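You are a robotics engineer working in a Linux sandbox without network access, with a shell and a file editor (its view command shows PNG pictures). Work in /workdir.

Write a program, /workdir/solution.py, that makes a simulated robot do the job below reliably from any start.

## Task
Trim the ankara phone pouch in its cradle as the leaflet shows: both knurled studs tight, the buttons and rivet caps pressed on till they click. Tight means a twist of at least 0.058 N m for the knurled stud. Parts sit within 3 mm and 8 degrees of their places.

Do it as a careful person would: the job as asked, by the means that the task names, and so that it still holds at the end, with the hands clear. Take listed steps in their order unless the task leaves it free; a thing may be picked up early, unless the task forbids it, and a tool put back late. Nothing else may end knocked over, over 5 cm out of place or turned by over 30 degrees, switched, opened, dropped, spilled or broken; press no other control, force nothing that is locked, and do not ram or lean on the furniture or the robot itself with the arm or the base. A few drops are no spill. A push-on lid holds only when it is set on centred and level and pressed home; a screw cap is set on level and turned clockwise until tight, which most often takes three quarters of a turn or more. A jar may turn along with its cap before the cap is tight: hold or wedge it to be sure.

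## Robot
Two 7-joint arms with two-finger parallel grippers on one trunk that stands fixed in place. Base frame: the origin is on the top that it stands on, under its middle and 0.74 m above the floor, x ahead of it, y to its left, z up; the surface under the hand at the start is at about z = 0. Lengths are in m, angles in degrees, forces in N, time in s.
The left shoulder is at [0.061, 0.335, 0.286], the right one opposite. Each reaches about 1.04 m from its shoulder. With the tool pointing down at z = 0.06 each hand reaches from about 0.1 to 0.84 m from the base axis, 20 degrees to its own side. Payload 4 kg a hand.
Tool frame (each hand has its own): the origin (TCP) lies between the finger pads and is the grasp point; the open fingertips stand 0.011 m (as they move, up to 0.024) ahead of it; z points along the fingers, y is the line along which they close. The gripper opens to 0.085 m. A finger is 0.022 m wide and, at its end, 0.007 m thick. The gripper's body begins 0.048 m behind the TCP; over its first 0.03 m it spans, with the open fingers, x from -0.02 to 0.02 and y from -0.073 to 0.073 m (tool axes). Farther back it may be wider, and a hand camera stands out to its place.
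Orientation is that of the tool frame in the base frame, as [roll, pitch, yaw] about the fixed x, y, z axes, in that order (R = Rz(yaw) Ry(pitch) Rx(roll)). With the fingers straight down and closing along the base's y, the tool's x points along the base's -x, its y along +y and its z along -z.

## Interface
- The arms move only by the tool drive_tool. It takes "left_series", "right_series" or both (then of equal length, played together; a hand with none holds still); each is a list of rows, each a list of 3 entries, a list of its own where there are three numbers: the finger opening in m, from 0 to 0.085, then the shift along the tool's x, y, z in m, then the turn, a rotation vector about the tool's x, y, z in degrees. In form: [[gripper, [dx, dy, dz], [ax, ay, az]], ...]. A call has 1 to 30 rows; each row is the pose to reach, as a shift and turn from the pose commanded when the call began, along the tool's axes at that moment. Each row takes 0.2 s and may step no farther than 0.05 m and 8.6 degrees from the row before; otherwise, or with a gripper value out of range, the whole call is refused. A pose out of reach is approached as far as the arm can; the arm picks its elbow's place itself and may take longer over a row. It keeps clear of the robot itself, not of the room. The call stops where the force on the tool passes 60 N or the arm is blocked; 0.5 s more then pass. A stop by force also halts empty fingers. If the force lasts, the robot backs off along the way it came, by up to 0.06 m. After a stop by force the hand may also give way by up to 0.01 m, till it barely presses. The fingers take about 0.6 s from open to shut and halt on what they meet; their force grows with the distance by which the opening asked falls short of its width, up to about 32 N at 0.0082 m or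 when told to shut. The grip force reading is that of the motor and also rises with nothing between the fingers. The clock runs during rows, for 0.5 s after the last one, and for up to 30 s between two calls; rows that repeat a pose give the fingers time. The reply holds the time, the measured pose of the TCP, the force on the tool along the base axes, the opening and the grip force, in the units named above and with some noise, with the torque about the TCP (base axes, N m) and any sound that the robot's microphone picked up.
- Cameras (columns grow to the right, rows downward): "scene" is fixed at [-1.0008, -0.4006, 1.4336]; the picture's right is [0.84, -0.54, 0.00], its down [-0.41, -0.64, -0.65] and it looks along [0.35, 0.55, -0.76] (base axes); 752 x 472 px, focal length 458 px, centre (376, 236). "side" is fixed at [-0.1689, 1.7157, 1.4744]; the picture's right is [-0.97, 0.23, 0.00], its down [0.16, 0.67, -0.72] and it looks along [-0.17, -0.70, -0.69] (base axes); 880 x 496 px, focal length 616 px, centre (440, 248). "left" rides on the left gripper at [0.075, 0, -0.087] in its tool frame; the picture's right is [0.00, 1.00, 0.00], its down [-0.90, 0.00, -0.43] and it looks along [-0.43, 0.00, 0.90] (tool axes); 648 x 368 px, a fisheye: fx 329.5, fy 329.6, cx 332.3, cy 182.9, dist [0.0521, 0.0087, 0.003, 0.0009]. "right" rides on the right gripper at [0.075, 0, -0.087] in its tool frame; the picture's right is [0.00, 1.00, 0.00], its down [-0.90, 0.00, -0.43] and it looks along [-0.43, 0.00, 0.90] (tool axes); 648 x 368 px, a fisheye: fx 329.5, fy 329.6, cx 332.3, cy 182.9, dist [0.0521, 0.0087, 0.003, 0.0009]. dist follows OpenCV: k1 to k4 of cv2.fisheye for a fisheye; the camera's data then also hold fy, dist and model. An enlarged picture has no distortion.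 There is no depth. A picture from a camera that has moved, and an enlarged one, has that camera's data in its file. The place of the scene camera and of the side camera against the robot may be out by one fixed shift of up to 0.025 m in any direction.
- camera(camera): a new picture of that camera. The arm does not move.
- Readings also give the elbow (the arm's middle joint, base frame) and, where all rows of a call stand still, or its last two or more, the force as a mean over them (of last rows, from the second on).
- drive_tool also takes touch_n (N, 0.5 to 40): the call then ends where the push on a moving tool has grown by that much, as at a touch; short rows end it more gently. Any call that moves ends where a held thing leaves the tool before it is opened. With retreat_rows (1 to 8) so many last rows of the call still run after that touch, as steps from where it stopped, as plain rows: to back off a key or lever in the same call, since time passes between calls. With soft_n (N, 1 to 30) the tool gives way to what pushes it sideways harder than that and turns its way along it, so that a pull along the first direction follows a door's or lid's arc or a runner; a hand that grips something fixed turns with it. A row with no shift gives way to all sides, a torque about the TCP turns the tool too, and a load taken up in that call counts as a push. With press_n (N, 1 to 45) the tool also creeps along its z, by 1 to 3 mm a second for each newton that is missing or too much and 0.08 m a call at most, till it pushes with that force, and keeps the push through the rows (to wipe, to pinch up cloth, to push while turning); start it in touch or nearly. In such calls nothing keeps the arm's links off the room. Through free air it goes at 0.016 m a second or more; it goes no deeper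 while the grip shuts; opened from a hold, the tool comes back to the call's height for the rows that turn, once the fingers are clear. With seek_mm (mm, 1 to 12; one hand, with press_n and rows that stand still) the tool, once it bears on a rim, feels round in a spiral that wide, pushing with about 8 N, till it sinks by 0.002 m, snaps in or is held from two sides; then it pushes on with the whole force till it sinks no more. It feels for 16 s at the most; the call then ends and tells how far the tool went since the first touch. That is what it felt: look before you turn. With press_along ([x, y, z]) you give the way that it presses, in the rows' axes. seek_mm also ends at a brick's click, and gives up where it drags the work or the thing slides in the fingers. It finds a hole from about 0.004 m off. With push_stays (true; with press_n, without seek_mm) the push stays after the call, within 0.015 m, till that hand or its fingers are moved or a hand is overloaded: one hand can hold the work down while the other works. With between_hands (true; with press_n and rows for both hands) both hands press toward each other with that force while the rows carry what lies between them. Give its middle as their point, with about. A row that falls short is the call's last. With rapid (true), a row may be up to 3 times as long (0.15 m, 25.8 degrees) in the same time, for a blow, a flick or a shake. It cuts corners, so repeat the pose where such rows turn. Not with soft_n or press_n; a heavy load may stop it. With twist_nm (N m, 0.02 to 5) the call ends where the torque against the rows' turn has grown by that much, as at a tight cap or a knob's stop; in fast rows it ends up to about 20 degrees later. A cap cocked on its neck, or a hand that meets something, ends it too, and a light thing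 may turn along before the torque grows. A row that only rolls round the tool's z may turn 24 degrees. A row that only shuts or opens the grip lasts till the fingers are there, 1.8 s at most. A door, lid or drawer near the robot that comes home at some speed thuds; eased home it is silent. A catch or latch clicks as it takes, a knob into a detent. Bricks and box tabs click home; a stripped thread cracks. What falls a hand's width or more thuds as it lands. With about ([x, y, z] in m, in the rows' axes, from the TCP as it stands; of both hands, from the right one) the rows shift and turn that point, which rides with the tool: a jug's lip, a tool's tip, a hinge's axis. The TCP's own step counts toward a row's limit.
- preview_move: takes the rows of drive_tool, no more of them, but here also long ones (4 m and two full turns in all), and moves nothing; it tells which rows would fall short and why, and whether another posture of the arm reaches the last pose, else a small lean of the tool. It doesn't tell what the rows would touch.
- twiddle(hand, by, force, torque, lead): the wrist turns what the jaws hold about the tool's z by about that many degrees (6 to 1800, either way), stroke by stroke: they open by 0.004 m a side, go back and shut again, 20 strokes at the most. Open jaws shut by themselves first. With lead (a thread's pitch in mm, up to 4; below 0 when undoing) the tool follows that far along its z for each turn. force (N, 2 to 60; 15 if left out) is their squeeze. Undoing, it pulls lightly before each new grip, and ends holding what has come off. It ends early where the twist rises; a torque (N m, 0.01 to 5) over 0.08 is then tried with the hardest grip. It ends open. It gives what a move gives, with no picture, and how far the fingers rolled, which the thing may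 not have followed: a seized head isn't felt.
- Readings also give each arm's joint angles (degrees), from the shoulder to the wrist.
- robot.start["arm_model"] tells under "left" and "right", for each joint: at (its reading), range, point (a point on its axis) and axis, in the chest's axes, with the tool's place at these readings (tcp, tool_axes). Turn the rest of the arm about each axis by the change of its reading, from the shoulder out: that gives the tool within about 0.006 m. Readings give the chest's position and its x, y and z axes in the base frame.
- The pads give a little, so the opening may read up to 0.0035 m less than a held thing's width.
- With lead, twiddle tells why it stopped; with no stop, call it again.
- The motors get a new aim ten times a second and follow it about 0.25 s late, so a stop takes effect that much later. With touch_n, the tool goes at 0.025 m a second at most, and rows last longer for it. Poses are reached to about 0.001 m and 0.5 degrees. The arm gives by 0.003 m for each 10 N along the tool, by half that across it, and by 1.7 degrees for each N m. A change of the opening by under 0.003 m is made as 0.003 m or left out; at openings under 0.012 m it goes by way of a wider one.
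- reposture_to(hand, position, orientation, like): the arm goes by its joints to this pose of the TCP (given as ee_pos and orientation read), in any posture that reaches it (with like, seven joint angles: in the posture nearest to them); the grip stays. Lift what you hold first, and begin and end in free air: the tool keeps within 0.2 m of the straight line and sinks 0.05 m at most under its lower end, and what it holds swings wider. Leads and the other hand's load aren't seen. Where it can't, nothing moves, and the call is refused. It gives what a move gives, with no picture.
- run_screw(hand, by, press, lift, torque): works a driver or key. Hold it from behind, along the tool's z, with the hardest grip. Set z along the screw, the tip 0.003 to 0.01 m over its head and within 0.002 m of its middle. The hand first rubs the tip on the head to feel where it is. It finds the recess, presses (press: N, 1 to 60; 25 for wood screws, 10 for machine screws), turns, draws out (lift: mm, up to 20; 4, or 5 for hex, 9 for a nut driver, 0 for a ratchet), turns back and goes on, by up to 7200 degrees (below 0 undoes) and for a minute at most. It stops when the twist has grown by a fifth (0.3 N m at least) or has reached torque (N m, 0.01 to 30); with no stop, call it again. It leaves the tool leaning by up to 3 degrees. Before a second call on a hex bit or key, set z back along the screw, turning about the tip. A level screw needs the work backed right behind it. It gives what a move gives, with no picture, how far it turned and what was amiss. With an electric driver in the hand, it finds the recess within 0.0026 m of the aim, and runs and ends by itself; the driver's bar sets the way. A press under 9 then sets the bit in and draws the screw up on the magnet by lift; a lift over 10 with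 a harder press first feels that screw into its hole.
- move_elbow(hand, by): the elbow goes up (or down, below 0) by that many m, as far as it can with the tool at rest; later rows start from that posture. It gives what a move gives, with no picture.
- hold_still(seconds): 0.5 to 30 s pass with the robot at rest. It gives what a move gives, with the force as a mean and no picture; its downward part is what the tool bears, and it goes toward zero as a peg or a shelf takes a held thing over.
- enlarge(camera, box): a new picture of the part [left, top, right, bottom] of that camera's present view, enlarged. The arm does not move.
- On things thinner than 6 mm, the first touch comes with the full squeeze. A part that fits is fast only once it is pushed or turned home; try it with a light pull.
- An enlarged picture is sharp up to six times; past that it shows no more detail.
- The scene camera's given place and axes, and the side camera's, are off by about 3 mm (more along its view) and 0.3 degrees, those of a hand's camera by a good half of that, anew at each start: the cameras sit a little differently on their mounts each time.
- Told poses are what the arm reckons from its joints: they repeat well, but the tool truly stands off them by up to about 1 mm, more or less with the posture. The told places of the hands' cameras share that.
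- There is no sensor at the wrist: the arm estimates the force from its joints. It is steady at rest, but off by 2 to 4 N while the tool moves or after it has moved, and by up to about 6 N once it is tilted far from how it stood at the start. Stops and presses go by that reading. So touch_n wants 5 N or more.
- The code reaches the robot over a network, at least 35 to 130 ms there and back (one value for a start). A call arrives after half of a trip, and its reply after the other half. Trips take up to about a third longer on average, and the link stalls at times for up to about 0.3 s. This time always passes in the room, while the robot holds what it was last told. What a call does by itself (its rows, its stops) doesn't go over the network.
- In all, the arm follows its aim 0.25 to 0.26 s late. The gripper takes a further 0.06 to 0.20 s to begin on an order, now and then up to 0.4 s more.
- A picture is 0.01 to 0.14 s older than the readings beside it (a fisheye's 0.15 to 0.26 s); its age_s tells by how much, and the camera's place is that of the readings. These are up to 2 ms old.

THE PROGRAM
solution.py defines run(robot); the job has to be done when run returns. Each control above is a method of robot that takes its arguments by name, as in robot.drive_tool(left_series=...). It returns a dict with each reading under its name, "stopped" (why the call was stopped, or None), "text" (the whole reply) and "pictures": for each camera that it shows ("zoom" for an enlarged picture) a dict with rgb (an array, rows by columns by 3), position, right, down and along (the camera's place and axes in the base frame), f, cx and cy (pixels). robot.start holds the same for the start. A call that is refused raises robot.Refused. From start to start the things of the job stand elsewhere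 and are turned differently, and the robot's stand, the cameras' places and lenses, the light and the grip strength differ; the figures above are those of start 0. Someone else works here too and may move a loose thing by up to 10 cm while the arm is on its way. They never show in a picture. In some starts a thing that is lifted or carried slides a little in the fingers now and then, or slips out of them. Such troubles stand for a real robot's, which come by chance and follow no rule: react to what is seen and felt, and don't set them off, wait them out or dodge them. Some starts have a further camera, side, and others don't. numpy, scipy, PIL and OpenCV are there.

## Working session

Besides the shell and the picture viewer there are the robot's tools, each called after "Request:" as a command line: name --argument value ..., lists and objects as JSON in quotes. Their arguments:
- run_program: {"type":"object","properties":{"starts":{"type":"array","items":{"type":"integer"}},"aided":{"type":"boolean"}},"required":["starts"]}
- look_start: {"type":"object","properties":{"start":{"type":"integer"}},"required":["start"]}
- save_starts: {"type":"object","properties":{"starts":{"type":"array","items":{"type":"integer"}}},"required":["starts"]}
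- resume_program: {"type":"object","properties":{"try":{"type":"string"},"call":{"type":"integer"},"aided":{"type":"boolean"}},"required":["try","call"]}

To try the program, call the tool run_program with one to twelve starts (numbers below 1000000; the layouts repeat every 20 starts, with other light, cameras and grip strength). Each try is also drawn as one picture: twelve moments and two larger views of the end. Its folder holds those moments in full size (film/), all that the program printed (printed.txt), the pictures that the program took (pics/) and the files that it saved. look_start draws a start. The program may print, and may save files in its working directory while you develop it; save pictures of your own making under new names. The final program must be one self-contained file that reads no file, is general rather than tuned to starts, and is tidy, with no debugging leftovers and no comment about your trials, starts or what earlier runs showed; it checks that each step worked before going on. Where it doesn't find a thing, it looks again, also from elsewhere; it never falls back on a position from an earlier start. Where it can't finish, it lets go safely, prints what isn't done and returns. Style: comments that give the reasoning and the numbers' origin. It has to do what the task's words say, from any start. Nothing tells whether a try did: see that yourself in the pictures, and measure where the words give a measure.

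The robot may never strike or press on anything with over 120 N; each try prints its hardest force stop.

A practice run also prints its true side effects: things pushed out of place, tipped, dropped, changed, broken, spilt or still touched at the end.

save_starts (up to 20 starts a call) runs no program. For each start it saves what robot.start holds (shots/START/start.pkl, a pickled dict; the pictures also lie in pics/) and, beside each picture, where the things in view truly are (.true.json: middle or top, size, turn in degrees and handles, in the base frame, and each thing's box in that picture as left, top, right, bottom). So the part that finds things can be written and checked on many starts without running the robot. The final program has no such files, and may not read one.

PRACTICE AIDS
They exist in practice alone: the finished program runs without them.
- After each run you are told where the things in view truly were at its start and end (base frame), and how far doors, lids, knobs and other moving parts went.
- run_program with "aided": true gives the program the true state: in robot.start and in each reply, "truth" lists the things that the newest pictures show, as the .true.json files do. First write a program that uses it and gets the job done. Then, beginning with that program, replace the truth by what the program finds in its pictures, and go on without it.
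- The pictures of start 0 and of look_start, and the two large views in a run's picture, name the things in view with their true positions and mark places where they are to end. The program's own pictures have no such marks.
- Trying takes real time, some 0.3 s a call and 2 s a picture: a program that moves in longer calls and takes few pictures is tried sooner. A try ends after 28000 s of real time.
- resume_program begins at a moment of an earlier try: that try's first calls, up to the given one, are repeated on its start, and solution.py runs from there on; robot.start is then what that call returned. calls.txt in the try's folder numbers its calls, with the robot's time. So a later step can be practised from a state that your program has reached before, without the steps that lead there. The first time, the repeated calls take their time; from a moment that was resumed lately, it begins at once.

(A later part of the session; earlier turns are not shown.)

```bash
cd /workdir && cat dev/src/50_plan.py; cat /tmp/t.py
```

```text
# ---------------------------------------------------------------------------- planning

@dataclass
class Block:
    """An obstacle: a box that stands on the table under a pose."""
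    pose: Pose
    half: tuple
    top: float

    def distance(self, points):
        beyond = np.c_[abs(self.pose.local(points)[:, :2]) - self.half, points[:, 2] - self.top]
        return np.linalg.norm(np.maximum(beyond, 0), axis=1) + np.minimum(beyond.max(1), 0)

    def gap_to(self, point):
        """How far beside the box a point is, seen from above."""
        return self.distance(np.array([[*point[:2], -1.0]]))[0]


def block_of(kind, pose):
    points = Pose.level(*pose.at, pose.yaw).local(pose.place(kind.cloud))
    return Block(Pose.level(*pose.at, pose.yaw), tuple(abs(points[:, :2]).max(0)),
                 pose.at[2] + points[:, 2].max())


def fixture_blocks(pouch):
    """The board, the pouch, the six blocks of its cradle and its pins."""
    boxes = [(0, 40, 320, 130, 9), (0, 0, 90, 50, 27)]
    boxes += [(x, y, 20, 4.5, 23) for x in (54, -54) for y in (55, -55)]
    boxes += [(x, 0, 4.5, 30, 23) for x in (95, -95)]
    boxes += [(x, y, 2, 2, 27 + h) for x, y, h in PIN_PLACES + [(53, 35, 13), (53, -35, 13)]]
    return [Block(pouch @ Pose.level(x * MM, y * MM, 0), (hx * MM, hy * MM), top * MM)
            for x, y, hx, hy, top in boxes]


def gripper_points(gap):
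    """Points on the outside of the fingers, and on the body, wrist and camera, in tool axes."""
    tip, inner = fingertip(gap), gap / 2
    fingers = [(x, side * (inner + out * MM), tip - back * MM)
               for back, outs, half in ((0, (0, 3.5, 7), 11), (4, (0, 7), 11), (4, (10,), 6),
                                        (10, (0, 7), 11), (10, (13,), 6), (22, (0, 8, 16), 11))
               for out in outs for x in np.linspace(-half, half, 5) * MM for side in (-1, 1)]
    body = [(x, y, z) for x in (-0.02, 0.02) for y, z in ((-0.073, -0.048), (0.073, -0.048),
                                                          (-inner - 0.025, tip - 0.04),
                                                          (inner + 0.025, tip - 0.04))]
    wrist = [point for z in (-85, -130, -200, -310) for point in circle(50, z, count=8)]
    camera = [(x, y, z) for x, z in ((0.07, -0.072), (0.105, -0.09)) for y in (-0.03, 0.03)]
    return np.array(fingers), np.array(body + wrist + camera)


class Leaflet:
    """The leaflet's easel behind the board: 0.42 m wide, leaning back by 27 degrees."""

    def __init__(self, views, pouch):
        # Its foot is the line beyond the board where white card begins behind red-brown wood.
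        step = 3 * MM
        points = grid(Pose.level(pouch.at[0] + 0.24, pouch.at[1], TABLE_Z), 0.065, 0.45, step)
        plans = [view.plan(points) for view in views]
        total = sum((rgb + 6.0) * shown[..., None] for rgb, shown in plans) + [1.3, 1.0, 1.0]
        wood = np.clip(np.log(total[..., 0] / total[..., 1]), 0, 0.4).astype(np.float32)
        best = -np.inf
        for yaw in range(-12, 13):
            x, y, _ = np.moveaxis(grid(Pose.level(0, 0, 0, -yaw), 0.06, 0.24, step), -1, 0)
            card = (abs(x - 0.006) < 0.006) & (abs(y) < 0.21)
            beside = (abs(x) < 0.012) & (abs(y) < 0.235) & ~card
            score = cv2.filter2D(wood, -1, beside / beside.sum() - card / card.sum(),
                                 borderType=cv2.BORDER_REPLICATE)
            if score.max() > best:
                best = score.max()
                self.foot = Pose(points[np.unravel_index(score.argmax(), score.shape)], turn(Z, yaw))

    def distance(self, points):
        x, y, z = self.foot.local(points).T
        slope = math.radians(27)
        return np.max([z * math.sin(slope) - x * math.cos(slope), abs(y) - 0.215, z - 0.27], axis=0)


def clearance(stance, gap, blocks, leaflet):
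    """The least room that the gripper has from things, in m (below 0: it hits)."""
    fingers, body = (stance.pose.place(points) for points in gripper_points(gap))
    room = min(leaflet.distance(fingers).min(), leaflet.distance(body).min() - 8 * MM,
               body[:, 2].min() - 0.015)
    for block in blocks:
        if block.top > fingers[:, 2].min() and block.gap_to(stance.at) < 0.09:
            room = min(room, block.distance(fingers).min())
        if block.top > body[:, 2].min() - 0.01:
            # The body's points are few, so each stands for all within 30 mm round it.
            over = body[block.distance(body * [1, 1, 0] - Z) < 0.03, 2]
            room = min(room, over.min(initial=1.0) - block.top - 3 * MM)
    return room


MARGIN = 4 * MM                    # between each open finger and the part


def on_stand(kind, pose):
    return abs(underside(kind, pose) - STAND_Z) < 0.1 * MM


def grip_line(kind, pose):
    """The yaw at which the fingers close on a part rightly, and its period.

    Straps are held across, the tab by its ends and the band across: only so do the fingers
    find room between the parts that are on the pouch by then.  A round part that lies aslant
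    is held across its axis, so that leaning the hand rights it.
    """
    if kind.flat:
        x, y, _ = pose.axes[:, 1 if kind is STRAP else 0]
        return math.degrees(math.atan2(-x, y)), 180
    x, y, _ = pose.axes[:, 2]
    return (math.degrees(math.atan2(y, x)), 180) if math.hypot(x, y) > 0.2 else (pose.yaw, 15)


def grip_yaws(kind, pose, hand):
    first, step = grip_line(kind, pose)
    yaws = hand.easy_yaw + wrap(first - hand.easy_yaw, step) + step * np.arange(-12, 13)
    return [float(yaw) for yaw in yaws if abs(yaw - hand.easy_yaw) < 150]


def grip_width(kind, pose):
    return float(np.ptp(pose.place(kind.cloud) @ turn(Z, grip_line(kind, pose)[0]) @ Y))


def grip_stance(kind, pose, yaw, lean, aside):
    """Where the tool stands to hold a part, by aside off the fingers' middle, and how much
    less deep than wished the fingers then reach down its sides."""
    axes = attitude(yaw, lean)
    # The straps' D-rings are wider than the leather: hold the leather 3 mm away from them.
    middle = pose.place(kind.middle - (3 * MM * X if kind is STRAP else 0.0)) + aside * axes[:, 0]
    # The fingertips go down to the part's underside (a stud's knurl begins 3 mm up), but
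    # their lower corner, 11 mm off the middle, stays 1.2 mm over what lies beneath.
    width = grip_width(kind, pose)
    wished = kind.middle[2] - 2 * MM * (kind is STUD) + abs(axes[:, 1] @ pose.axes[:, 2]) * width / 2
    floor = BOARD_Z if on_stand(kind, pose) else underside(kind, pose)
    depth = min(wished, (floor + 1.2 * MM + 11 * MM * abs(axes[2, 0]) - middle[2]) / axes[2, 2])
    return Stance(middle + axes[:, 2] * (depth - fingertip(width)), yaw, lean), depth


def facing(point, yaw, lean, distance):
    """The stance that has a point in the middle of the picture, this far ahead of the TCP."""
    ahead = [0.075 - 0.478 * (distance + 0.087), 0.0, distance]
    return Stance(point - attitude(yaw, lean) @ ahead, yaw, lean)


@dataclass
class Plan:
    cost: float
    hand: Hand
    pick: Stance
    aside: float
    drop: Stance = None
    to_seat: bool = False


class Planner:
    """Weighs the ways to take a part from where it lies to its seat, or to a free spot.

    Costs count about one for each mm of room that is missing or each 4 degrees of lean.
    """

    HOVER = 0.04       # of the fingertips over the board, before a part is laid down

    def __init__(self, kind, pose, pouch, blocks, leaflet, failures):
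        self.kind, self.pose, self.pouch = kind, pose, pouch
        self.blocks, self.leaflet, self.failures = blocks, leaflet, failures
        self.gap = grip_width(kind, pose) + 2 * MARGIN

    def cost(self, hand, stance, wanted):
        if not all(hand.comfortable(s) for s in (stance, stance.shifted(0.07 * Z))):
            return math.inf
        short = max(0.0, wanted - clearance(stance, self.gap, self.blocks, self.leaflet)) / MM
        again = sum(hand is other and stance.near(failed, 0.015, 20) for other, failed in self.failures)
        return short + 0.3 * short ** 2 + ((stance.yaw - hand.easy_yaw) / 130) ** 4 + 6 * again

    def picks(self, hand, lean, aside):
        for yaw in grip_yaws(self.kind, self.pose, hand):
            stance, depth = grip_stance(self.kind, self.pose, yaw, lean, aside)
            if depth > 0.5 * MM:
                shallow = max(0.0, 0.4 * self.kind.middle[2] - depth) / MM
                cost = self.cost(hand, stance, 5 * MM) + abs(aside) / (3 * MM) + shallow
                if cost < 40:
                    yield Plan(cost, hand, stance, aside)

    def to_seat(self, hands, place):
        """Plans with room for the fingers at both ends, as upright as the arm can do it."""
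        kind, target, plans = self.kind, place.on(self.pouch), []
        for lean, hand, aside in itertools.product((0, 6, -6, 12, -12, 18, -18, 25, -25), hands,
                                                   (0.0,) if kind.flat else (0.0, 4 * MM, -4 * MM)):
            leaning = (abs(lean) + 2 * (lean < 0)) / 4
            if plans and leaning > min(plan.cost for plan in plans) + 4:
                break
            ends = {}
            for plan in self.picks(hand, lean, aside):
                held = plan.pick.pose.inverse() @ self.pose
                for yaw in grip_yaws(kind, target, hand):
                    # Straps and the tab have a right way round.
                    if kind in (STRAP, TAB) and (attitude(yaw, lean) @ held.axes)[:, 0] @ target.axes[:, 0] < 0:
                        continue
                    drop = Stance(target.at - attitude(yaw, lean) @ held.at, yaw, lean)
                    if yaw not in ends or kind.flat:
                        ends[yaw] = self.cost(hand, drop.shifted(max(place.loose, 1.5) * MM * Z), 3 * MM)
                    plans.append(replace(plan, drop=drop, to_seat=True, cost=plan.cost + leaning
                                         + ends[yaw] + abs(yaw - plan.pick.yaw) / 300))
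        return plans

    def free_spots(self, hand, lean):
        """(cost, stance) over the empty strip of board beyond the pouch, best first."""
        spots = []
        for along in (-0.06, 0.0, 0.06, -0.13, 0.13):
            spot = np.array([*self.pouch.place([along, 0.112, 0.0])[:2], BOARD_Z + 0.012])
            room = min(block.gap_to(spot) for block in self.blocks if block.top > BOARD_Z + MM)
            crowded = max(0.0, 0.02 + norm(self.kind.size) / 2 - room) / (3 * MM)
            for yaw in hand.easy_yaw + np.arange(-135, 136, 30):
                stance = Stance(spot - attitude(yaw, lean)[:, 2] * fingertip(self.gap), yaw, lean)
                spots.append((crowded + self.cost(hand, stance, 8 * MM),
                              stance.shifted((self.HOVER - 0.012) * Z)))
        return sorted(spots, key=lambda spot: spot[0])

    def to_free_spot(self, hands):
        """Plans that lay a part down as near upright as a change of lean brings it.  The board
        allows about 85 degrees at a time, so a part that is upside down goes by its side."""
        kind, plans = self.kind, []
        asides = (0.0,) if kind.flat else np.array([0, 3, -3, 6, -6]) * MM
        for hand in hands:
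            spots = {lean: self.free_spots(hand, lean)[:6:2] for lean in range(-30, 61, 15)}
            for lean, aside in itertools.product((0, 10, -10, 20, -20, 30, -30, 45), asides):
                for plan in self.picks(hand, lean, aside):
                    held = plan.pick.pose.inverse() @ self.pose
                    for end_lean, ends in spots.items():
                        axes = attitude(0.0, end_lean)
                        tilt = Pose(held.at, axes @ held.axes).tilt
                        corner = axes[2, 2] * fingertip(self.gap) - 11 * MM * abs(axes[2, 0])
                        fall = max(0.0, (held.place(kind.cloud) @ axes[2]).min() - corner)
                        cost = (plan.cost + (abs(lean) + abs(end_lean)) / 30 + fall / (3 * MM)
                                + tilt / 5 + abs(wrap(tilt, 90)) / 5)
                        plans += [replace(plan, cost=cost + more, drop=drop) for more, drop in ends]
        return plans
import sys,time; sys.path.insert(0,'/workdir/dev')
import pickle
exec(open('/workdir/solution.py').read().replace('open("trace.txt", "w")','sys.stdout'))
st=pickle.load(open('/workdir/shots/4/start.pkl','rb'))
class R: start=st
job=Job(R); job.pouch=Pouch(Pose.level(.252,.2,.027,-90))
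job.leaflet=Leaflet.__new__(Leaflet); job.leaflet.foot=Pose.level(.48,.25,0,0)
job.in_reach=lambda *a: True
def rest(kind,axes,x,y,z): return centred(kind,axes,np.array([x,y,z-((kind.cloud-kind.middle)@axes[2]).min()]))
S=LEAFLET_STEPS
for place,pose in [(S[2],Pose.level(.1468,.1504,0)),(S[2],rest(STUD,turn(Y,180),.3,-.1,0)),(S[2],rest(STUD,turn(Y,180),.364,.2,.009)),(S[2],rest(STUD,turn(Z,30)@turn(Y,90),.364,.2,.009)),(S[2],rest(STUD,turn(Z,120)@turn(Y,90),.364,.2,.009)),
  (S[6],rest(WHITE,turn(Y,180),.364,.2,.009)),(S[6],rest(WHITE,turn(Y,90),.364,.2,.009)),(S[6],rest(WHITE,turn(Y,30),.26,.24,.027)),(S[10],rest(CAP,turn(Y,180),.364,.2,.009)),
  (S[0],rest(STRAP,turn(Z,-90)@turn(Y,20),.3,.05,.009)),(S[0],rest(STRAP,turn(Z,-90),.364,.2,.009)),(S[9],rest(BAND,turn(Z,-90)@turn(Y,-16),.3,.4,.009)),(S[9],rest(BAND,turn(Z,-90),.327,.39,.017)),(S[4],rest(TAB,turn(Z,-90),.237,.009,.017))]:
    p=job.plan(place,pose); h=p.pick.pose.inverse()@pose; _print('     end tilt %.0f'%(p.drop.pose@h).tilt, 'width %.1f'%(grip_width(place.kind,pose)*1000))
```

```bash
cd /workdir && cat dev/src/40_hand.py
```

```text
# ------------------------------------------------------------------------------- hands

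def attitude(yaw, lean):
    """Tool axes with the fingers down, leaning about the line along which they close.

    At yaw 0 the camera is on the robot's side; a lean above 0 tips the wrist away from it.
    """
    return turn(Z, yaw) @ turn(Y, lean) @ np.diag([-1.0, 1.0, -1.0])


def fingertip(gap):
    """How far the fingertips stand ahead of the TCP: they swing on links 57.5 mm long."""
    return math.sqrt(0.0575 ** 2 - (gap / 2 - 0.0055) ** 2) - 0.033


@dataclass
class Stance:
    """A pose of the tool.  Its yaw is not wrapped, so it also tells how the wrist is wound."""
    at: np.ndarray
    yaw: float
    lean: float = 0.0

    @property
    def pose(self):
        return Pose(self.at, attitude(self.yaw, self.lean))

    def shifted(self, by):
        return Stance(self.at + by, self.yaw, self.lean)

    def raised(self, z):
        return Stance(np.array([*self.at[:2], z]), self.yaw, self.lean)

    def near(self, other, distance, degrees):
        return (norm(self.at - other.at) < distance
                and math.hypot(self.yaw - other.yaw, self.lean - other.lean) < degrees)

    def toward(self, goal, step, degrees):
        """Stances on the straight way to a goal, no farther apart than the two limits."""
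        angle = math.hypot(goal.yaw - self.yaw, goal.lean - self.lean)
        count = max(1, math.ceil(norm(goal.at - self.at) / step), math.ceil(angle / degrees))
        return [Stance(self.at + (goal.at - self.at) * t, self.yaw + (goal.yaw - self.yaw) * t,
                       self.lean + (goal.lean - self.lean) * t)
                for t in np.arange(1, count + 1) / count]


@dataclass
class Load:
    """A part in the fingers: its pose in the tool's frame and its width between the pads."""
    kind: Kind
    held: Pose
    width: float


class Hand:
    """One arm with its gripper and camera."""

    OPEN = 0.085

    def __init__(self, robot, side):
        self.robot, self.side, self.reply = robot, side, robot.start
        self.mount = Pose(np.zeros(3))
        self.fisheye = View(robot.start["pictures"][side], self.tool, self.mount)
        model = robot.start["arm_model"][side]
        self.shoulder = np.add(robot.start["chest position"], model["point"][1])
        self.roll_sense = np.sign(model["axis"][6][2])      # the two arms are mirror images
        self.gap, self.clicks = self.OPEN, 0
        self.load = None
        # The last joint turns 175 degrees either way, round about these yaws over the board.
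        self.easy_yaw = -130.0 if side == "right" else -170.0
        self.resync()

    def read(self, name):
        return self.reply[f"{self.side}_{name}"]

    @property
    def tool(self):
        axes = Rotation.from_euler("xyz", self.read("orientation"), degrees=True).as_matrix()
        return Pose(np.array(self.read("ee_pos"), float), axes)

    def resync(self):
        """Takes the measured pose for the commanded one, from which rows are counted."""
        self.aim = self.tool
        across, along = self.aim.axes[:, 1], self.aim.axes[:, 2]
        yaw = math.degrees(math.atan2(-across[0], across[1]))
        lean = math.degrees(math.atan2(-along @ turn(Z, yaw) @ X, -along[2]))
        # The last joint's reading tells which way round the wrist is wound.
        excess = self.roll(Stance(self.aim.at, yaw, lean)) - self.roll_sense * self.read("joint angles")[6]
        self.stance = Stance(self.aim.at, yaw - 360 * round(excess / 360), lean)

    def wrist(self, stance):
        """The wrist's middle, 0.31 m behind the TCP, as seen from the shoulder."""
        return stance.pose.place(-0.3095 * Z) - self.shoulder

    def roll(self, stance):
        """About the angle that the last joint has at a stance."""
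        x, y, _ = self.wrist(stance)
        return 180 + stance.yaw - math.degrees(math.atan2(y, x))

    def note(self, reply):
        self.reply = reply
        self.clicks += any(sound in str(reply.get("heard")) for sound in ("snap", "click"))
        return reply["stopped"]

    def rows(self, stances):
        steps = [self.aim.inverse() @ stance.pose for stance in stances]
        return [[self.gap, step.at.tolist(),
                 Rotation.from_matrix(step.axes).as_rotvec(degrees=True).tolist()] for step in steps]

    def play(self, stances, **options):
        """Drives through the stances; gives the reason if the robot stopped on the way."""
        for first in range(0, len(stances), 30):
            batch = stances[first:first + 30]
            turning = any((s.yaw, s.lean) != (self.stance.yaw, self.stance.lean) for s in batch)
            stopped = self.note(self.robot.drive_tool(**{self.side + "_series": self.rows(batch)},
                                                      **options))
            if not stopped:
                self.stance, self.aim = batch[-1], batch[-1].pose
            elif turning:
                self.resync()
                return stopped
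            else:
                self.stance = Stance(self.tool.at, self.stance.yaw, self.stance.lean)
                self.aim = self.stance.pose
                return stopped
        return None

    def move(self, *goals, step=0.04, rest=0):
        """Goes through free air; rest rows at the end let the arm settle for a picture."""
        for _ in range(2):
            path = [self.stance]
            for goal in goals:
                if goal is goals[-1] or not goal.near(path[-1], 3 * MM, 0.1):
                    path += path[-1].toward(goal, step, 7.5)
            stopped = self.play(path[1:] + [path[-1]] * rest)
            if stopped:
                raise Trouble(f"the {self.side} arm stopped: {stopped}")
            error = self.tool.inverse() @ self.aim
            if norm(error.at) < 5 * MM and Rotation.from_matrix(error.axes).magnitude() < 0.05:
                return
            # Rows count from the commanded pose, which after a stop is known only to a degree;
            # over a long way that adds up, and a short second move makes it good.
            self.resync()
            goals = goals[-1:]
            if norm(self.read("wrist_force")) > 12:
                break
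        raise Trouble(f"the {self.side} arm fell short of its aim")

    def settle(self, goal, offset=np.zeros(3), tolerance=0.3 * MM):
        """Brings a point that rides on the tool to a goal by the readings.

        The joints come to rest up to 1 mm off their aim, which the readings show.
        """
        for _ in range(3):
            error = goal - self.tool.place(offset)
            if norm(error[:2]) < tolerance and abs(error[2]) < 2 * tolerance:
                return
            self.move(self.stance.shifted(error), step=0.01, rest=1)

    def sink(self, by, step=1.2 * MM, force=6):
        """Goes down until it touches; tells whether it did.  Short rows keep the touch light."""
        goal = self.stance.shifted(-by * Z)
        return self.play(self.stance.toward(goal, step, 7.5), touch_n=force) is not None

    def lift(self, by, step=0.01, rest=0):
        self.move(self.stance.shifted(by * Z), step=step, rest=rest)

    def push(self, force, seconds, **options):
        """Presses straight down, then takes the load off: the arm has given 0.3 mm for each N."""
        self.play([self.stance] * round(seconds / 0.2), press_n=force,
                  press_along=(-Z @ self.aim.axes).tolist(), **options)
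        self.stance = Stance(self.tool.at - 0.3 * MM * force * Z, self.stance.yaw, self.stance.lean)
        self.aim = self.stance.pose
        self.back_off(0.0)

    def back_off(self, by):
        """Rises out of a contact, and counts from where the tool then is."""
        goal = self.stance.raised(self.tool.at[2] + by)
        self.play(self.stance.toward(goal, 0.008, 7.5) + [goal])
        self.stance = Stance(self.tool.at, self.stance.yaw, self.stance.lean)
        self.aim = self.stance.pose

    def set_gap(self, gap):
        self.gap = float(np.clip(gap, 0.0, self.OPEN))
        self.play([self.stance] * 2)

    def holds_load(self):
        """The pads give up to 3.5 mm; empty fingers shut to the 5 mm less that is asked."""
        return bool(self.load) and -4 * MM < self.read("finger_gap") - self.load.width < 3 * MM

    def check_hold(self):
        if not self.holds_load():
            raise Trouble(f"the {self.load.kind.name} is not in the fingers")

    def let_go(self):
        """Opens by 3 mm a side, which also fences in a part that would roll, and rises."""
        self.set_gap(self.load.width + 6 * MM if self.load else self.read("finger_gap") + 6 * MM)
        self.load = None
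        self.back_off(0.02)

    def twiddle(self, **options):
        """Turns what the fingers hold, stroke by stroke; gives the reason if it ended early."""
        stopped = self.note(self.robot.twiddle(hand=self.side, **options))
        self.resync()
        return stopped

    def comfortable(self, stance):
        """Whether the wrist is well inside the 0.243 to 0.73 m from the shoulder that the elbow
        allows, and the last joint well inside its 175 degrees."""
        return 0.265 < norm(self.wrist(stance)) < 0.71 and abs(self.roll(stance)) < 155

    def unwind(self):
        """Goes by the joints to the posture that the arm began in."""
        start, side = self.robot.start, self.side
        self.note(self.robot.reposture_to(hand=side, position=list(start[side + "_ee_pos"]),
                                          orientation=list(start[side + "_orientation"]),
                                          like=list(start[side + "_joint angles"])))
        self.resync()

    def reaches(self, goals):
        """Asks the robot whether it can go through these stances from where it is."""
        path = [self.stance]
        for goal in goals:
            path += path[-1].toward(goal, 1.0, 100.0)
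        try:
            reply = self.robot.preview_move(**{self.side + "_series": self.rows(path[1:])})
        except self.robot.Refused:
            return False
        return "every row is in reach" in reply["text"]

    def picture(self):
        reply = self.robot.camera(camera=self.side)
        return View(reply["pictures"][self.side], self.tool, self.mount)

    def enlarge(self, box):
        reply = self.robot.enlarge(camera=self.side, box=[int(edge) for edge in box])
        return View(reply["pictures"]["zoom"], self.tool, self.mount)

    def look(self, point, radius):
        """An enlarged picture of what lies within a radius of a point."""
        self.fisheye.tool = self.tool
        self.fisheye.remount(self.mount)
        size = np.array(self.fisheye.rgb.shape[1::-1])
        # A box of 108 px is enlarged six times; a smaller one would show no more.
        half = np.clip(radius * self.fisheye.scale(point), 54, 170)
        middle = np.clip(self.fisheye.project(point), 20, size - 20)
        extent = np.minimum(half, np.minimum(middle, size - middle))
        return self.enlarge([*(middle - extent), *(middle + extent)])
```

```bash
cd /workdir && cat dev/src/60_job.py
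```

```text
# --------------------------------------------------------------------------------- job

class Job:
    CARRY_Z = 0.09     # of the TCP: a held part then clears a stud on its post by 15 mm
    TRIES = 8          # for each step

    def __init__(self, robot):
        self.robot = robot
        self.right, self.left = Hand(robot, "right"), Hand(robot, "left")
        self.hands = self.right, self.left
        self.pouch = self.leaflet = None
        self.loose = {}        # kind -> likely poses of loose parts, best first
        self.stands = []       # blocks for the stands that have been emptied
        self.mounted = []      # places whose part is on its pin
        self.done = []         # places whose part is also fastened
        self.failures = []     # (hand, stance) at which a grip or a placing went wrong
        self.attempt = 0       # at the present step; later ones look from elsewhere
        self.heard = 0         # clicks before the present step

    # ---- getting about

    def route(self, start, goal):
        """Waypoints to a goal, over the parts.  The camera stands out 0.1 m, so the wrist turns
        only in a lane between the robot's trunk and the leaflet, and nearly upright."""
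        if start.near(goal, 0.075, 10):
            top = max(start.at[2], goal.at[2])
            return [start.raised(top), goal.raised(top), goal]
        far = self.leaflet.foot.at[0] - 0.135 if self.leaflet else 0.38
        ends = [s.raised(max(s.at[2], self.CARRY_Z)) for s in (start, goal)]
        lane = [Stance(np.array([np.clip(s.at[0], 0.22, far), *s.at[1:]]), s.yaw,
                       float(np.clip(s.lean, -22, 22))) for s in ends]
        return [ends[0], *lane, ends[1], goal]

    def travel(self, hand, goal, step=0.04, rest=2):
        self.clear_way_for(hand)
        hand.move(*self.route(hand.stance, goal), step=step, rest=rest)

    def park(self, hand):
        """Takes a hand up and out to its own side."""
        goal = Stance(np.array([0.35, -0.3 if hand is self.right else 0.62, 0.3]), hand.easy_yaw + 40)
        if not hand.stance.near(goal, 0.02, 10):
            hand.move(*self.route(hand.stance, goal))

    def clear_way_for(self, hand):
        self.park(self.left if hand is self.right else self.right)

    def in_reach(self, hand, *stances):
        """Whether a hand can travel to these stances in turn, once the other has made way."""
        if not all(hand.comfortable(stance) for stance in stances):
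            return False
        self.clear_way_for(hand)
        legs = zip((hand.stance, *stances), stances)
        return hand.reaches([point for leg in legs for point in self.route(*leg)])

    def vantage(self, hand, point, yaws, distance, sidestep=0.0):
        """A stance in reach, as upright as may be, from which a hand sees a point, and one
        beside it."""
        for lean, yaw, side in itertools.product((0, 10, -10, 20, -20), yaws, {sidestep, -sidestep}):
            stance = facing(point, yaw, lean, distance)
            pair = stance.shifted(side * stance.pose.axes[:, 1]), stance
            if (all(clearance(s, hand.OPEN, [], self.leaflet) > 0.015 for s in pair)
                    and self.in_reach(hand, *pair)):
                return pair
        return None

    # ---- looking round

    def overview(self, hand, x, y, leans):
        """Wide pictures from 0.3 m up, steep and slanting, each also enlarged in two halves."""
        views = []
        at = np.array([x, y, 0.3]) + [(0, 0, 0), (-0.04, 0.05, 0), (0.02, -0.05, 0)][self.attempt % 3]
        for lean in leans:
            stance = Stance(at, 0.0 if hand is self.right else -15.0, lean)
            if self.in_reach(hand, stance):
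                hand.gap = hand.OPEN
                self.travel(hand, stance)
                views += [hand.picture(), hand.enlarge([40, 0, 340, 230]),
                          hand.enlarge([324, 0, 624, 230])]
        return views

    def find_pouch(self):
        """Finds the pouch in wide pictures, and gives them."""
        views = []
        for y in (0.08, -0.15, 0.2):
            views += self.overview(self.right, 0.33, y, (22, -8))
            pose = spot_pouch([view for view in views if view.dist is not None])
            if pose:
                self.pouch = self.pouch or Pouch(pose)
                # If it has not been moved, the pose from close by is the better one.
                if norm(pose.at - self.pouch.pose.at) > 6 * MM or abs(wrap(pose.yaw - self.pouch.pose.yaw)) > 3:
                    self.pouch.pose, self.stands = pose, []
                return views
        raise Trouble("the pouch is not to be seen")

    def plain(self, views, kind):
        """Views without what is known to look like a kind of part: the print, mounted parts."""
        if kind.colour == "navy":
            views = [self.pouch.without_print(view) for view in views]
        for place in self.mounted:
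            if place.kind.colour == kind.colour or (kind, place.kind) == (CAP, WHITE):
                views = [v.painted(v.cover(place.kind, place.on(self.pouch.pose))) for v in views]
        return views

    def survey(self):
        """Looks over the table within reach and lists where the parts still wanted seem to be."""
        views = self.find_pouch()
        x, y = self.pouch.pose.at[:2]
        views += self.overview(self.right, x + 0.03, y - 0.31, (-8, 22))
        views += self.overview(self.left, x + 0.06, max(y + 0.33, 0.5), (22, 0))
        self.leaflet = self.leaflet or Leaflet([v for v in views if v.dist is not None], self.pouch.pose)
        # Large parts come first and claim their ground: a corner of the band looks like a strap.
        claimed, plain, self.loose = [], {}, {}
        for kind in sorted(filter(self.wanted, KINDS), key=lambda kind: -kind.size.prod()):
            if kind.colour not in plain:
                plain[kind.colour] = self.plain(views, kind)
            # A level of 11 mm cuts a stud on the table or on the board; the rest lie higher.
            level = Pose.level(x + 0.06, y - 0.06, 11 * MM if kind is STUD else 21 * MM)
            points = grid(level, 0.3, 0.48, 3 * MM if kind.flat else 1.5 * MM)
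            poses = [pose for _, pose in candidates(plain[kind.colour], kind, points, 14)
                     if self.is_free(kind, pose.at, claimed)]
            # Of two like parts the one nearer the pouch goes first, for it may be in the way.
            likely = sorted(poses[:self.wanted(kind)], key=lambda p: norm(p.at - self.pouch.pose.at))
            self.loose[kind] = likely + poses[len(likely):5]
            claimed += [(kind, pose) for pose in likely]

    def wanted(self, kind):
        return sum(place.kind is kind and place not in self.mounted for place in LEAFLET_STEPS)

    def is_free(self, kind, point, claimed):
        """Rules out the leaflet's own pictures, and parts of this colour that are known."""
        x, y, _ = self.leaflet.foot.local(point)
        return not (x > -4 * MM and abs(y) < 0.225 + 0.3 * x) and not any(
            other.colour == kind.colour and block_of(other, pose).gap_to(point) < 4 * MM
            for other, pose in claimed)

    def calibrate(self, hand):
        """Corrects a hand camera's mount on the bare pins, and learns the pouch's print."""
        views, poses = [], []
        hand.gap = hand.OPEN
        middle = self.pouch.pose.place([9 * MM, 0, 0])
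        for distance in (0.12, 0.14):
            for yaw in (0, -90, -180) if hand is self.right else (-90, -180, -270):
                stances = self.vantage(hand, middle, [yaw, yaw - 30, yaw + 30], distance)
                if stances:
                    self.travel(hand, stances[0], rest=4)
                    view = hand.look(middle, 0.09)
                    share, pose = fit_pins(view, self.pouch.pose)
                    if share > SEEN:
                        views.append(view)
                        poses.append(pose)
            if len(views) >= 3:
                mount, pose, misfit = solve_mount(views, poses)
                if misfit < 0.5 * MM:
                    hand.mount, self.pouch.pose = mount, pose
                    for view in views:
                        self.pouch.learn(view, fit_outline([view], PINS, pose, SLIDE + RISE + SPIN)[1])
                    return
        raise Trouble(f"the {hand.side} camera does not make out the pins")

    def relocate(self, hand, point):
        """Finds the pouch anew round a point, in the frame of this hand as it stands."""
        if not any(self.pouch.locate(hand.look(point, radius)) for radius in (0.06, 0.09)):
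            raise Trouble("the pouch's print is not recognised")

    def inspect(self, kind, point):
        """A part's pose from two close pictures 60 mm apart, or None if it is not there."""
        yaws = np.roll([0, 45, -45, 90, -90, 135, -135], -3 * self.attempt)
        for hand in sorted(self.hands, key=lambda hand: abs(norm(point - hand.shoulder) - 0.45)):
            stances = self.vantage(hand, point, hand.easy_yaw + yaws, 0.09, 0.06)
            if stances:
                hand.gap, views = hand.OPEN, []
                for stance in stances:
                    self.travel(hand, stance, rest=3)
                    views.append(hand.look(point, 0.022 + 0.55 * kind.size.max()))
                return measure(views, self.plain(views, kind), kind, point)
        return None

    def find(self, kind):
        """The pose of a loose part."""
        while self.loose.get(kind):
            pose = self.inspect(kind, self.loose[kind].pop(0).at)
            if pose:
                self.loose[kind] = [other for other in self.loose[kind]
                                    if norm((other.at - pose.at)[:2]) > 0.012]
                return pose
        raise Trouble(f"no loose {kind.name} is to be seen")

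    def refit(self, hand, kind, pose, reach):
        """A part's pose in a new picture, from a good guess; None if it is not there."""
        view = hand.look(pose.place(kind.middle), 0.55 * kind.size.max() + reach + 3 * MM)
        spin = SPIN if kind.flat else []
        tries = [slide_outline([view], kind, pose.nudged(np.r_[np.zeros(5), off]), reach)
                 for off in ((-3, -1.5, 0, 1.5, 3) if spin else (0,))]
        share, pose = fit_outline([view], kind, max(tries, key=lambda t: t[0])[1], SLIDE + spin)
        return pose if share > 0.7 * SEEN else None

    # ---- taking a part

    def planner(self, kind, pose):
        """A planner that knows the fixture, the mounted parts and the other loose ones."""
        blocks = fixture_blocks(self.pouch.pose) + self.stands
        blocks += [block_of(place.kind, place.on(self.pouch.pose)) for place in self.mounted]
        for other, poses in self.loose.items():
            blocks += [block_of(other, guess.shifted(-4 * MM * Z))
                       for guess in poses[:self.wanted(other) - (other is kind)]
                       if norm((guess.at - pose.place(kind.middle))[:2]) > 12 * MM]
        return Planner(kind, pose, self.pouch.pose, blocks, self.leaflet, self.failures)

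    def plan(self, place, pose):
        """The best plan in reach.  A part that does not lie square and upright, or leaves the
        fingers too little room, is first laid down on a free spot."""
        planner = self.planner(place.kind, pose)
        plans = planner.to_seat(self.hands, place) if pose.tilt < 0.01 else []
        if min((plan.cost for plan in plans), default=math.inf) > 12:
            plans += [replace(plan, cost=plan.cost + 12) for plan in planner.to_free_spot(self.hands)]
        plans = sorted((plan for plan in plans if plan.cost < 100), key=lambda plan: plan.cost)
        # Plans are tried in bands of like cost, hand by hand, since the other hand has to make
        # way for each trial.  Those of a band are much alike, so only some are tried.
        for _, band in itertools.groupby(plans, lambda plan: (plan.cost - plans[0].cost) // 5):
            band = list(band)
            for hand in dict.fromkeys(plan.hand for plan in band):
                own = [plan for plan in band if plan.hand is hand]
                for plan in own[:3] + own[3::max(1, len(own) // 8)]:
                    if self.in_reach(hand, plan.pick, plan.drop):
                        return plan
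        raise Trouble(f"there is no room to grip the {place.kind.name}")

    def grip(self, plan, kind, pose):
        """Grips a part and measures how it lies in the fingers."""
        hand, width = plan.hand, grip_width(kind, pose)
        hand.gap = width + 2 * MARGIN
        height = pose.place(kind.cloud)[:, 2].max() - underside(kind, pose) + 8 * MM
        self.travel(hand, plan.pick.shifted(height * Z), rest=3)
        seen = self.refit(hand, kind, pose, 4.5 * MM)
        if not seen:
            raise Trouble(f"the {kind.name} is no longer where it was")
        stance, _ = grip_stance(kind, seen, plan.pick.yaw + wrap(seen.yaw - pose.yaw), plan.pick.lean,
                                plan.aside)
        hand.move(stance.shifted(height * Z))
        hand.settle(stance.at + height * Z, tolerance=0.6 * MM)
        if hand.sink(height, step=3 * MM, force=8) and hand.tool.at[2] > stance.at[2] + 1.5 * MM:
            raise Trouble(f"the fingers met something beside the {kind.name}")
        if kind.flat and not on_stand(kind, pose):
            # There are only 4 mm to take hold of, so the fingertips feel for the ground.
            hand.sink(5 * MM, step=0.8 * MM)
            hand.back_off(fingertip(width) - fingertip(hand.gap))
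        else:
            hand.settle(stance.at, tolerance=0.5 * MM)
        # 5 mm short of the width squeezes with about 27 N, which marks none of the parts.
        hand.set_gap(width - 5 * MM)
        # The closing fingers centre the part between them.
        held = hand.tool.inverse() @ seen
        held.at[1] -= held.place(kind.middle)[1]
        hand.load = Load(kind, held, width)
        hand.check_hold()
        seen = self.refit(hand, kind, hand.tool @ held, 2 * MM)
        if seen:
            hand.load.held = hand.tool.inverse() @ seen
        if on_stand(kind, pose):
            self.stands.append(Block(pose, tuple(0.33 * kind.size[:2]), STAND_Z + 5 * MM * kind.snaps))
        hand.lift(0.012, step=0.004)

    def lay_down(self, hand, stance):
        """Lays the held part on the board under a stance."""
        kind = hand.load.kind
        self.travel(hand, stance, step=0.025)
        hand.sink(Planner.HOVER + 5 * MM, step=2 * MM)
        hand.back_off(MM)
        self.loose.setdefault(kind, []).insert(0, Pose((hand.tool @ hand.load.held).place(kind.middle)))
        hand.let_go()

    # ---- setting it on its pins

    def clicked(self):
        return self.right.clicks + self.left.clicks > self.heard

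    def set_down(self, hand, place, drop):
        """Carries the held part to its place and lowers it until it sits on its pins."""
        kind, load, hover = place.kind, hand.load, (place.pin + 4) * MM

        def height():
            return (hand.tool @ load.held).at[2] - place.on(self.pouch.pose).at[2]

        self.travel(hand, drop.shifted(hover * Z), step=0.025, rest=3)
        for _ in range(3):
            hand.check_hold()
            self.relocate(hand, place.on(self.pouch.pose).at)
            seen = self.refit(hand, kind, hand.tool @ load.held, 2.5 * MM) or hand.tool @ load.held
            load.held, target = hand.tool.inverse() @ seen, place.on(self.pouch.pose)
            askew = wrap(target.yaw - seen.yaw, 180) if kind.flat else 0.0
            hand.move(Stance(hand.stance.at + target.at - seen.at + (hover - 2 * MM) * Z,
                             hand.stance.yaw + askew, hand.stance.lean), rest=1)
            hand.settle(target.at + (hover - 2 * MM) * Z, load.held.at)
            hand.sink(hover + (1 - place.loose) * MM)
            hand.check_hold()
            if not place.on_pins(height()):
                # The rim has caught on the pin's tip: feel round for the hole.
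                hand.push(12, 1.0, seek_mm=3)
            if place.on_pins(height()) or self.clicked():
                hand.let_go()
                return
            hand.back_off(hover - height())
        raise Trouble(f"the {kind.name} does not go onto its pin")

    def bring(self, place):
        """Gets a loose part onto its pins; gives the hand that is nearest then."""
        kind = place.kind
        for _ in range(6):
            pose = self.find(kind)
            if place.holds(self.pouch.pose, pose):
                return self.right
            plan = self.plan(place, pose)
            try:
                self.grip(plan, kind, pose)
                if plan.to_seat:
                    self.set_down(plan.hand, place, plan.drop)
                    return plan.hand
                self.lay_down(plan.hand, plan.drop)
            except Trouble:
                self.failures.append((plan.hand, plan.hand.stance))
                raise
        raise Trouble(f"the {kind.name} does not come to lie upright")

    # ---- fastening

    def over_seat(self, place, hand):
        """Brings a hand straight over a seat, free to turn; this hand if it can."""
        above = place.on(self.pouch.pose).at * [1, 1, 0] + (POUCH_Z + 0.085) * Z
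        for hand in dict.fromkeys((hand, *self.hands)):
            yaws = [hand.stance.yaw, *(hand.easy_yaw + np.array([0, -60, 60]))]
            for yaw in np.roll(yaws, -self.attempt):
                low = Stance(above - 0.06 * Z, yaw)
                if (all(hand.comfortable(Stance(low.at, yaw + more)) for more in (-60, 60))
                        and self.in_reach(hand, Stance(above, yaw), low)):
                    hand.gap = hand.OPEN
                    self.travel(hand, Stance(above, yaw), rest=3)
                    return hand
        raise Trouble(f"no hand reaches straight down on the {place.kind.name}")

    def height_on_pins(self, hand, place):
        """How far above its seat a picture shows a part; infinite if it is not there."""
        kind = place.kind
        self.relocate(hand, place.on(self.pouch.pose).at)
        target = place.on(self.pouch.pose)
        view = hand.look(target.place(kind.middle), 0.55 * kind.size.max() + 8 * MM)
        tries = [slide_outline([view], kind, target.shifted(rise * MM * Z), 0.35 * MM)
                 for rise in np.arange(-1, place.pin + 1, 0.5)]
        pose = max(tries, key=lambda t: t[0])[1]
        share, fitted = fit_outline([view], kind, pose, SLIDE + (SPIN if kind.flat else []))
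        if share < 0.8 * SEEN:
            return math.inf
        # The part is on the pin's axis, so where the line of sight to it passes that axis.
        sight = fitted.at - view.camera.at
        along = (target.at - view.camera.at)[:2] @ sight[:2] / (sight[:2] @ sight[:2])
        return view.camera.at[2] + along * sight[2] - target.at[2]

    def press_home(self, hand, place):
        """Presses a button or cap with the shut fingertips until it clicks.  The grip alone
        could not: a part slides in it at about 27 N."""
        above = place.on(self.pouch.pose).at + (place.kind.size[2] + 7 * MM + fingertip(0.0)) * Z
        hand.set_gap(0.0)
        hand.move(Stance(above, hand.stance.yaw), step=0.02)
        hand.settle(above, tolerance=0.5 * MM)
        hand.sink(10 * MM)
        for force in (25, 45, 45):
            if not self.clicked():
                hand.push(force, 1.4)
        hand.back_off(0.02)

    def screw_home(self, hand, place):
        """Runs a stud down its post and tightens it."""
        width = STUD.size[0]
        # At 5 mm over the strap the fingertips hold the knurl all the way down, and they pass
        # over the strap's own pin and D-ring.
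        axis = place.on(self.pouch.pose).at + (5 * MM + fingertip(width)) * Z
        hand.set_gap(width + 2 * MARGIN)
        hand.move(Stance(axis + 0.017 * Z, hand.stance.yaw), step=0.02)
        hand.settle(axis + 0.017 * Z)
        if hand.sink(0.017, step=3 * MM, force=8):
            raise Trouble("the fingers met something beside the stud")
        # The thread's 4.7 mm at a pitch of 0.7 mm are 2400 degrees.  The twist asked for is about
        # twice the 0.058 N m that count as tight, and it has to come up twice running.
        yaw, stops = hand.stance.yaw, 0
        for _ in range(8):
            hand.settle(axis)
            hand.set_gap(width - 3.5 * MM)
            stopped = hand.twiddle(by=720, force=20, torque=0.11, lead=0.7)
            hand.set_gap(width + 1.5 * MARGIN)
            hand.move(Stance(hand.stance.at, yaw))
            stops = stops + 1 if "rose to the torque" in str(stopped) else 0
            if stops == 2:
                hand.back_off(0.02)
                return
        raise Trouble("the stud does not come tight")

    def fasten(self, place, hand):
        """Checks in a picture that a part is on its pins, and screws or presses it home."""
        kind = place.kind
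        hand = self.over_seat(place, self.right if kind is STUD else hand)
        if not self.clicked() and not place.on_pins(self.height_on_pins(hand, place)):
            self.mounted.remove(place)
            raise Trouble(f"the {kind.name} is not on its pin")
        if kind is STUD:
            self.screw_home(hand, place)
        elif kind.snaps and not self.clicked():
            self.press_home(hand, place)
        # A stud has to be down by its 4.7 mm.  A click tells more surely than a picture that a
        # button has gone down its 1.2 mm, so the picture counts only where none was heard.
        if kind is STUD or (kind.snaps and not self.clicked()):
            height = self.height_on_pins(self.over_seat(place, hand), place)
            if height > (2 * MM if kind is STUD else 0.7 * MM):
                raise Trouble(f"the {kind.name} is not home")

    # ---- the whole

    def free_hands(self):
        """After a mishap: lays down what is still held, and takes both hands up and away."""
        for hand in sorted(self.hands, key=lambda hand: hand.tool.at[2]):
            if hand.holds_load() and not self.clicked():
                hand.back_off(0.02)
                planner = self.planner(hand.load.kind, hand.tool @ hand.load.held)
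                for _, stance in planner.free_spots(hand, hand.stance.lean)[:20]:
                    if self.in_reach(hand, stance):
                        self.lay_down(hand, stance)
                        break
            if hand.load or hand.tool.at[2] < self.CARRY_Z:
                hand.let_go()
            try:
                self.park(hand)
            except Trouble:
                hand.unwind()

    def prepare(self):
        if not self.attempt:
            self.survey()
        for hand in (self.left, self.right):
            self.calibrate(hand)

    def fit(self, place):
        """One step of the leaflet."""
        hand = self.right
        if place not in self.mounted:
            if self.attempt:
                # A part that was let go or slipped over its pin may well sit on it.
                self.loose[place.kind].insert(0, Pose(place.on(self.pouch.pose).place(place.kind.middle)))
            hand = self.bring(place)
            self.mounted.append(place)
        self.fasten(place, hand)
        self.done.append(place)

    def persist(self, step, *arguments):
        """Does a step; after a mishap it takes stock of the table and tries again."""
        self.heard, self.failures = self.right.clicks + self.left.clicks, []
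        for self.attempt in range(self.TRIES):
            try:
                if self.attempt:
                    self.free_hands()
                    self.survey()
                return step(*arguments)
            except (Trouble, self.robot.Refused) as trouble:
                print(f"Mishap: {trouble}")
        raise Trouble("the step keeps failing")

    def trim(self):
        self.persist(self.prepare)
        for place in LEAFLET_STEPS:
            self.persist(self.fit, place)


def run(robot):
    job = Job(robot)
    for step in (job.trim, job.free_hands):
        try:
            step()
        except (Trouble, robot.Refused) as trouble:
            print(f"Giving up: {trouble}")
    missing = [place.kind.name for place in LEAFLET_STEPS if place not in job.done]
    print("Not done: " + ", ".join(missing) if missing else "The pouch is trimmed.")
```

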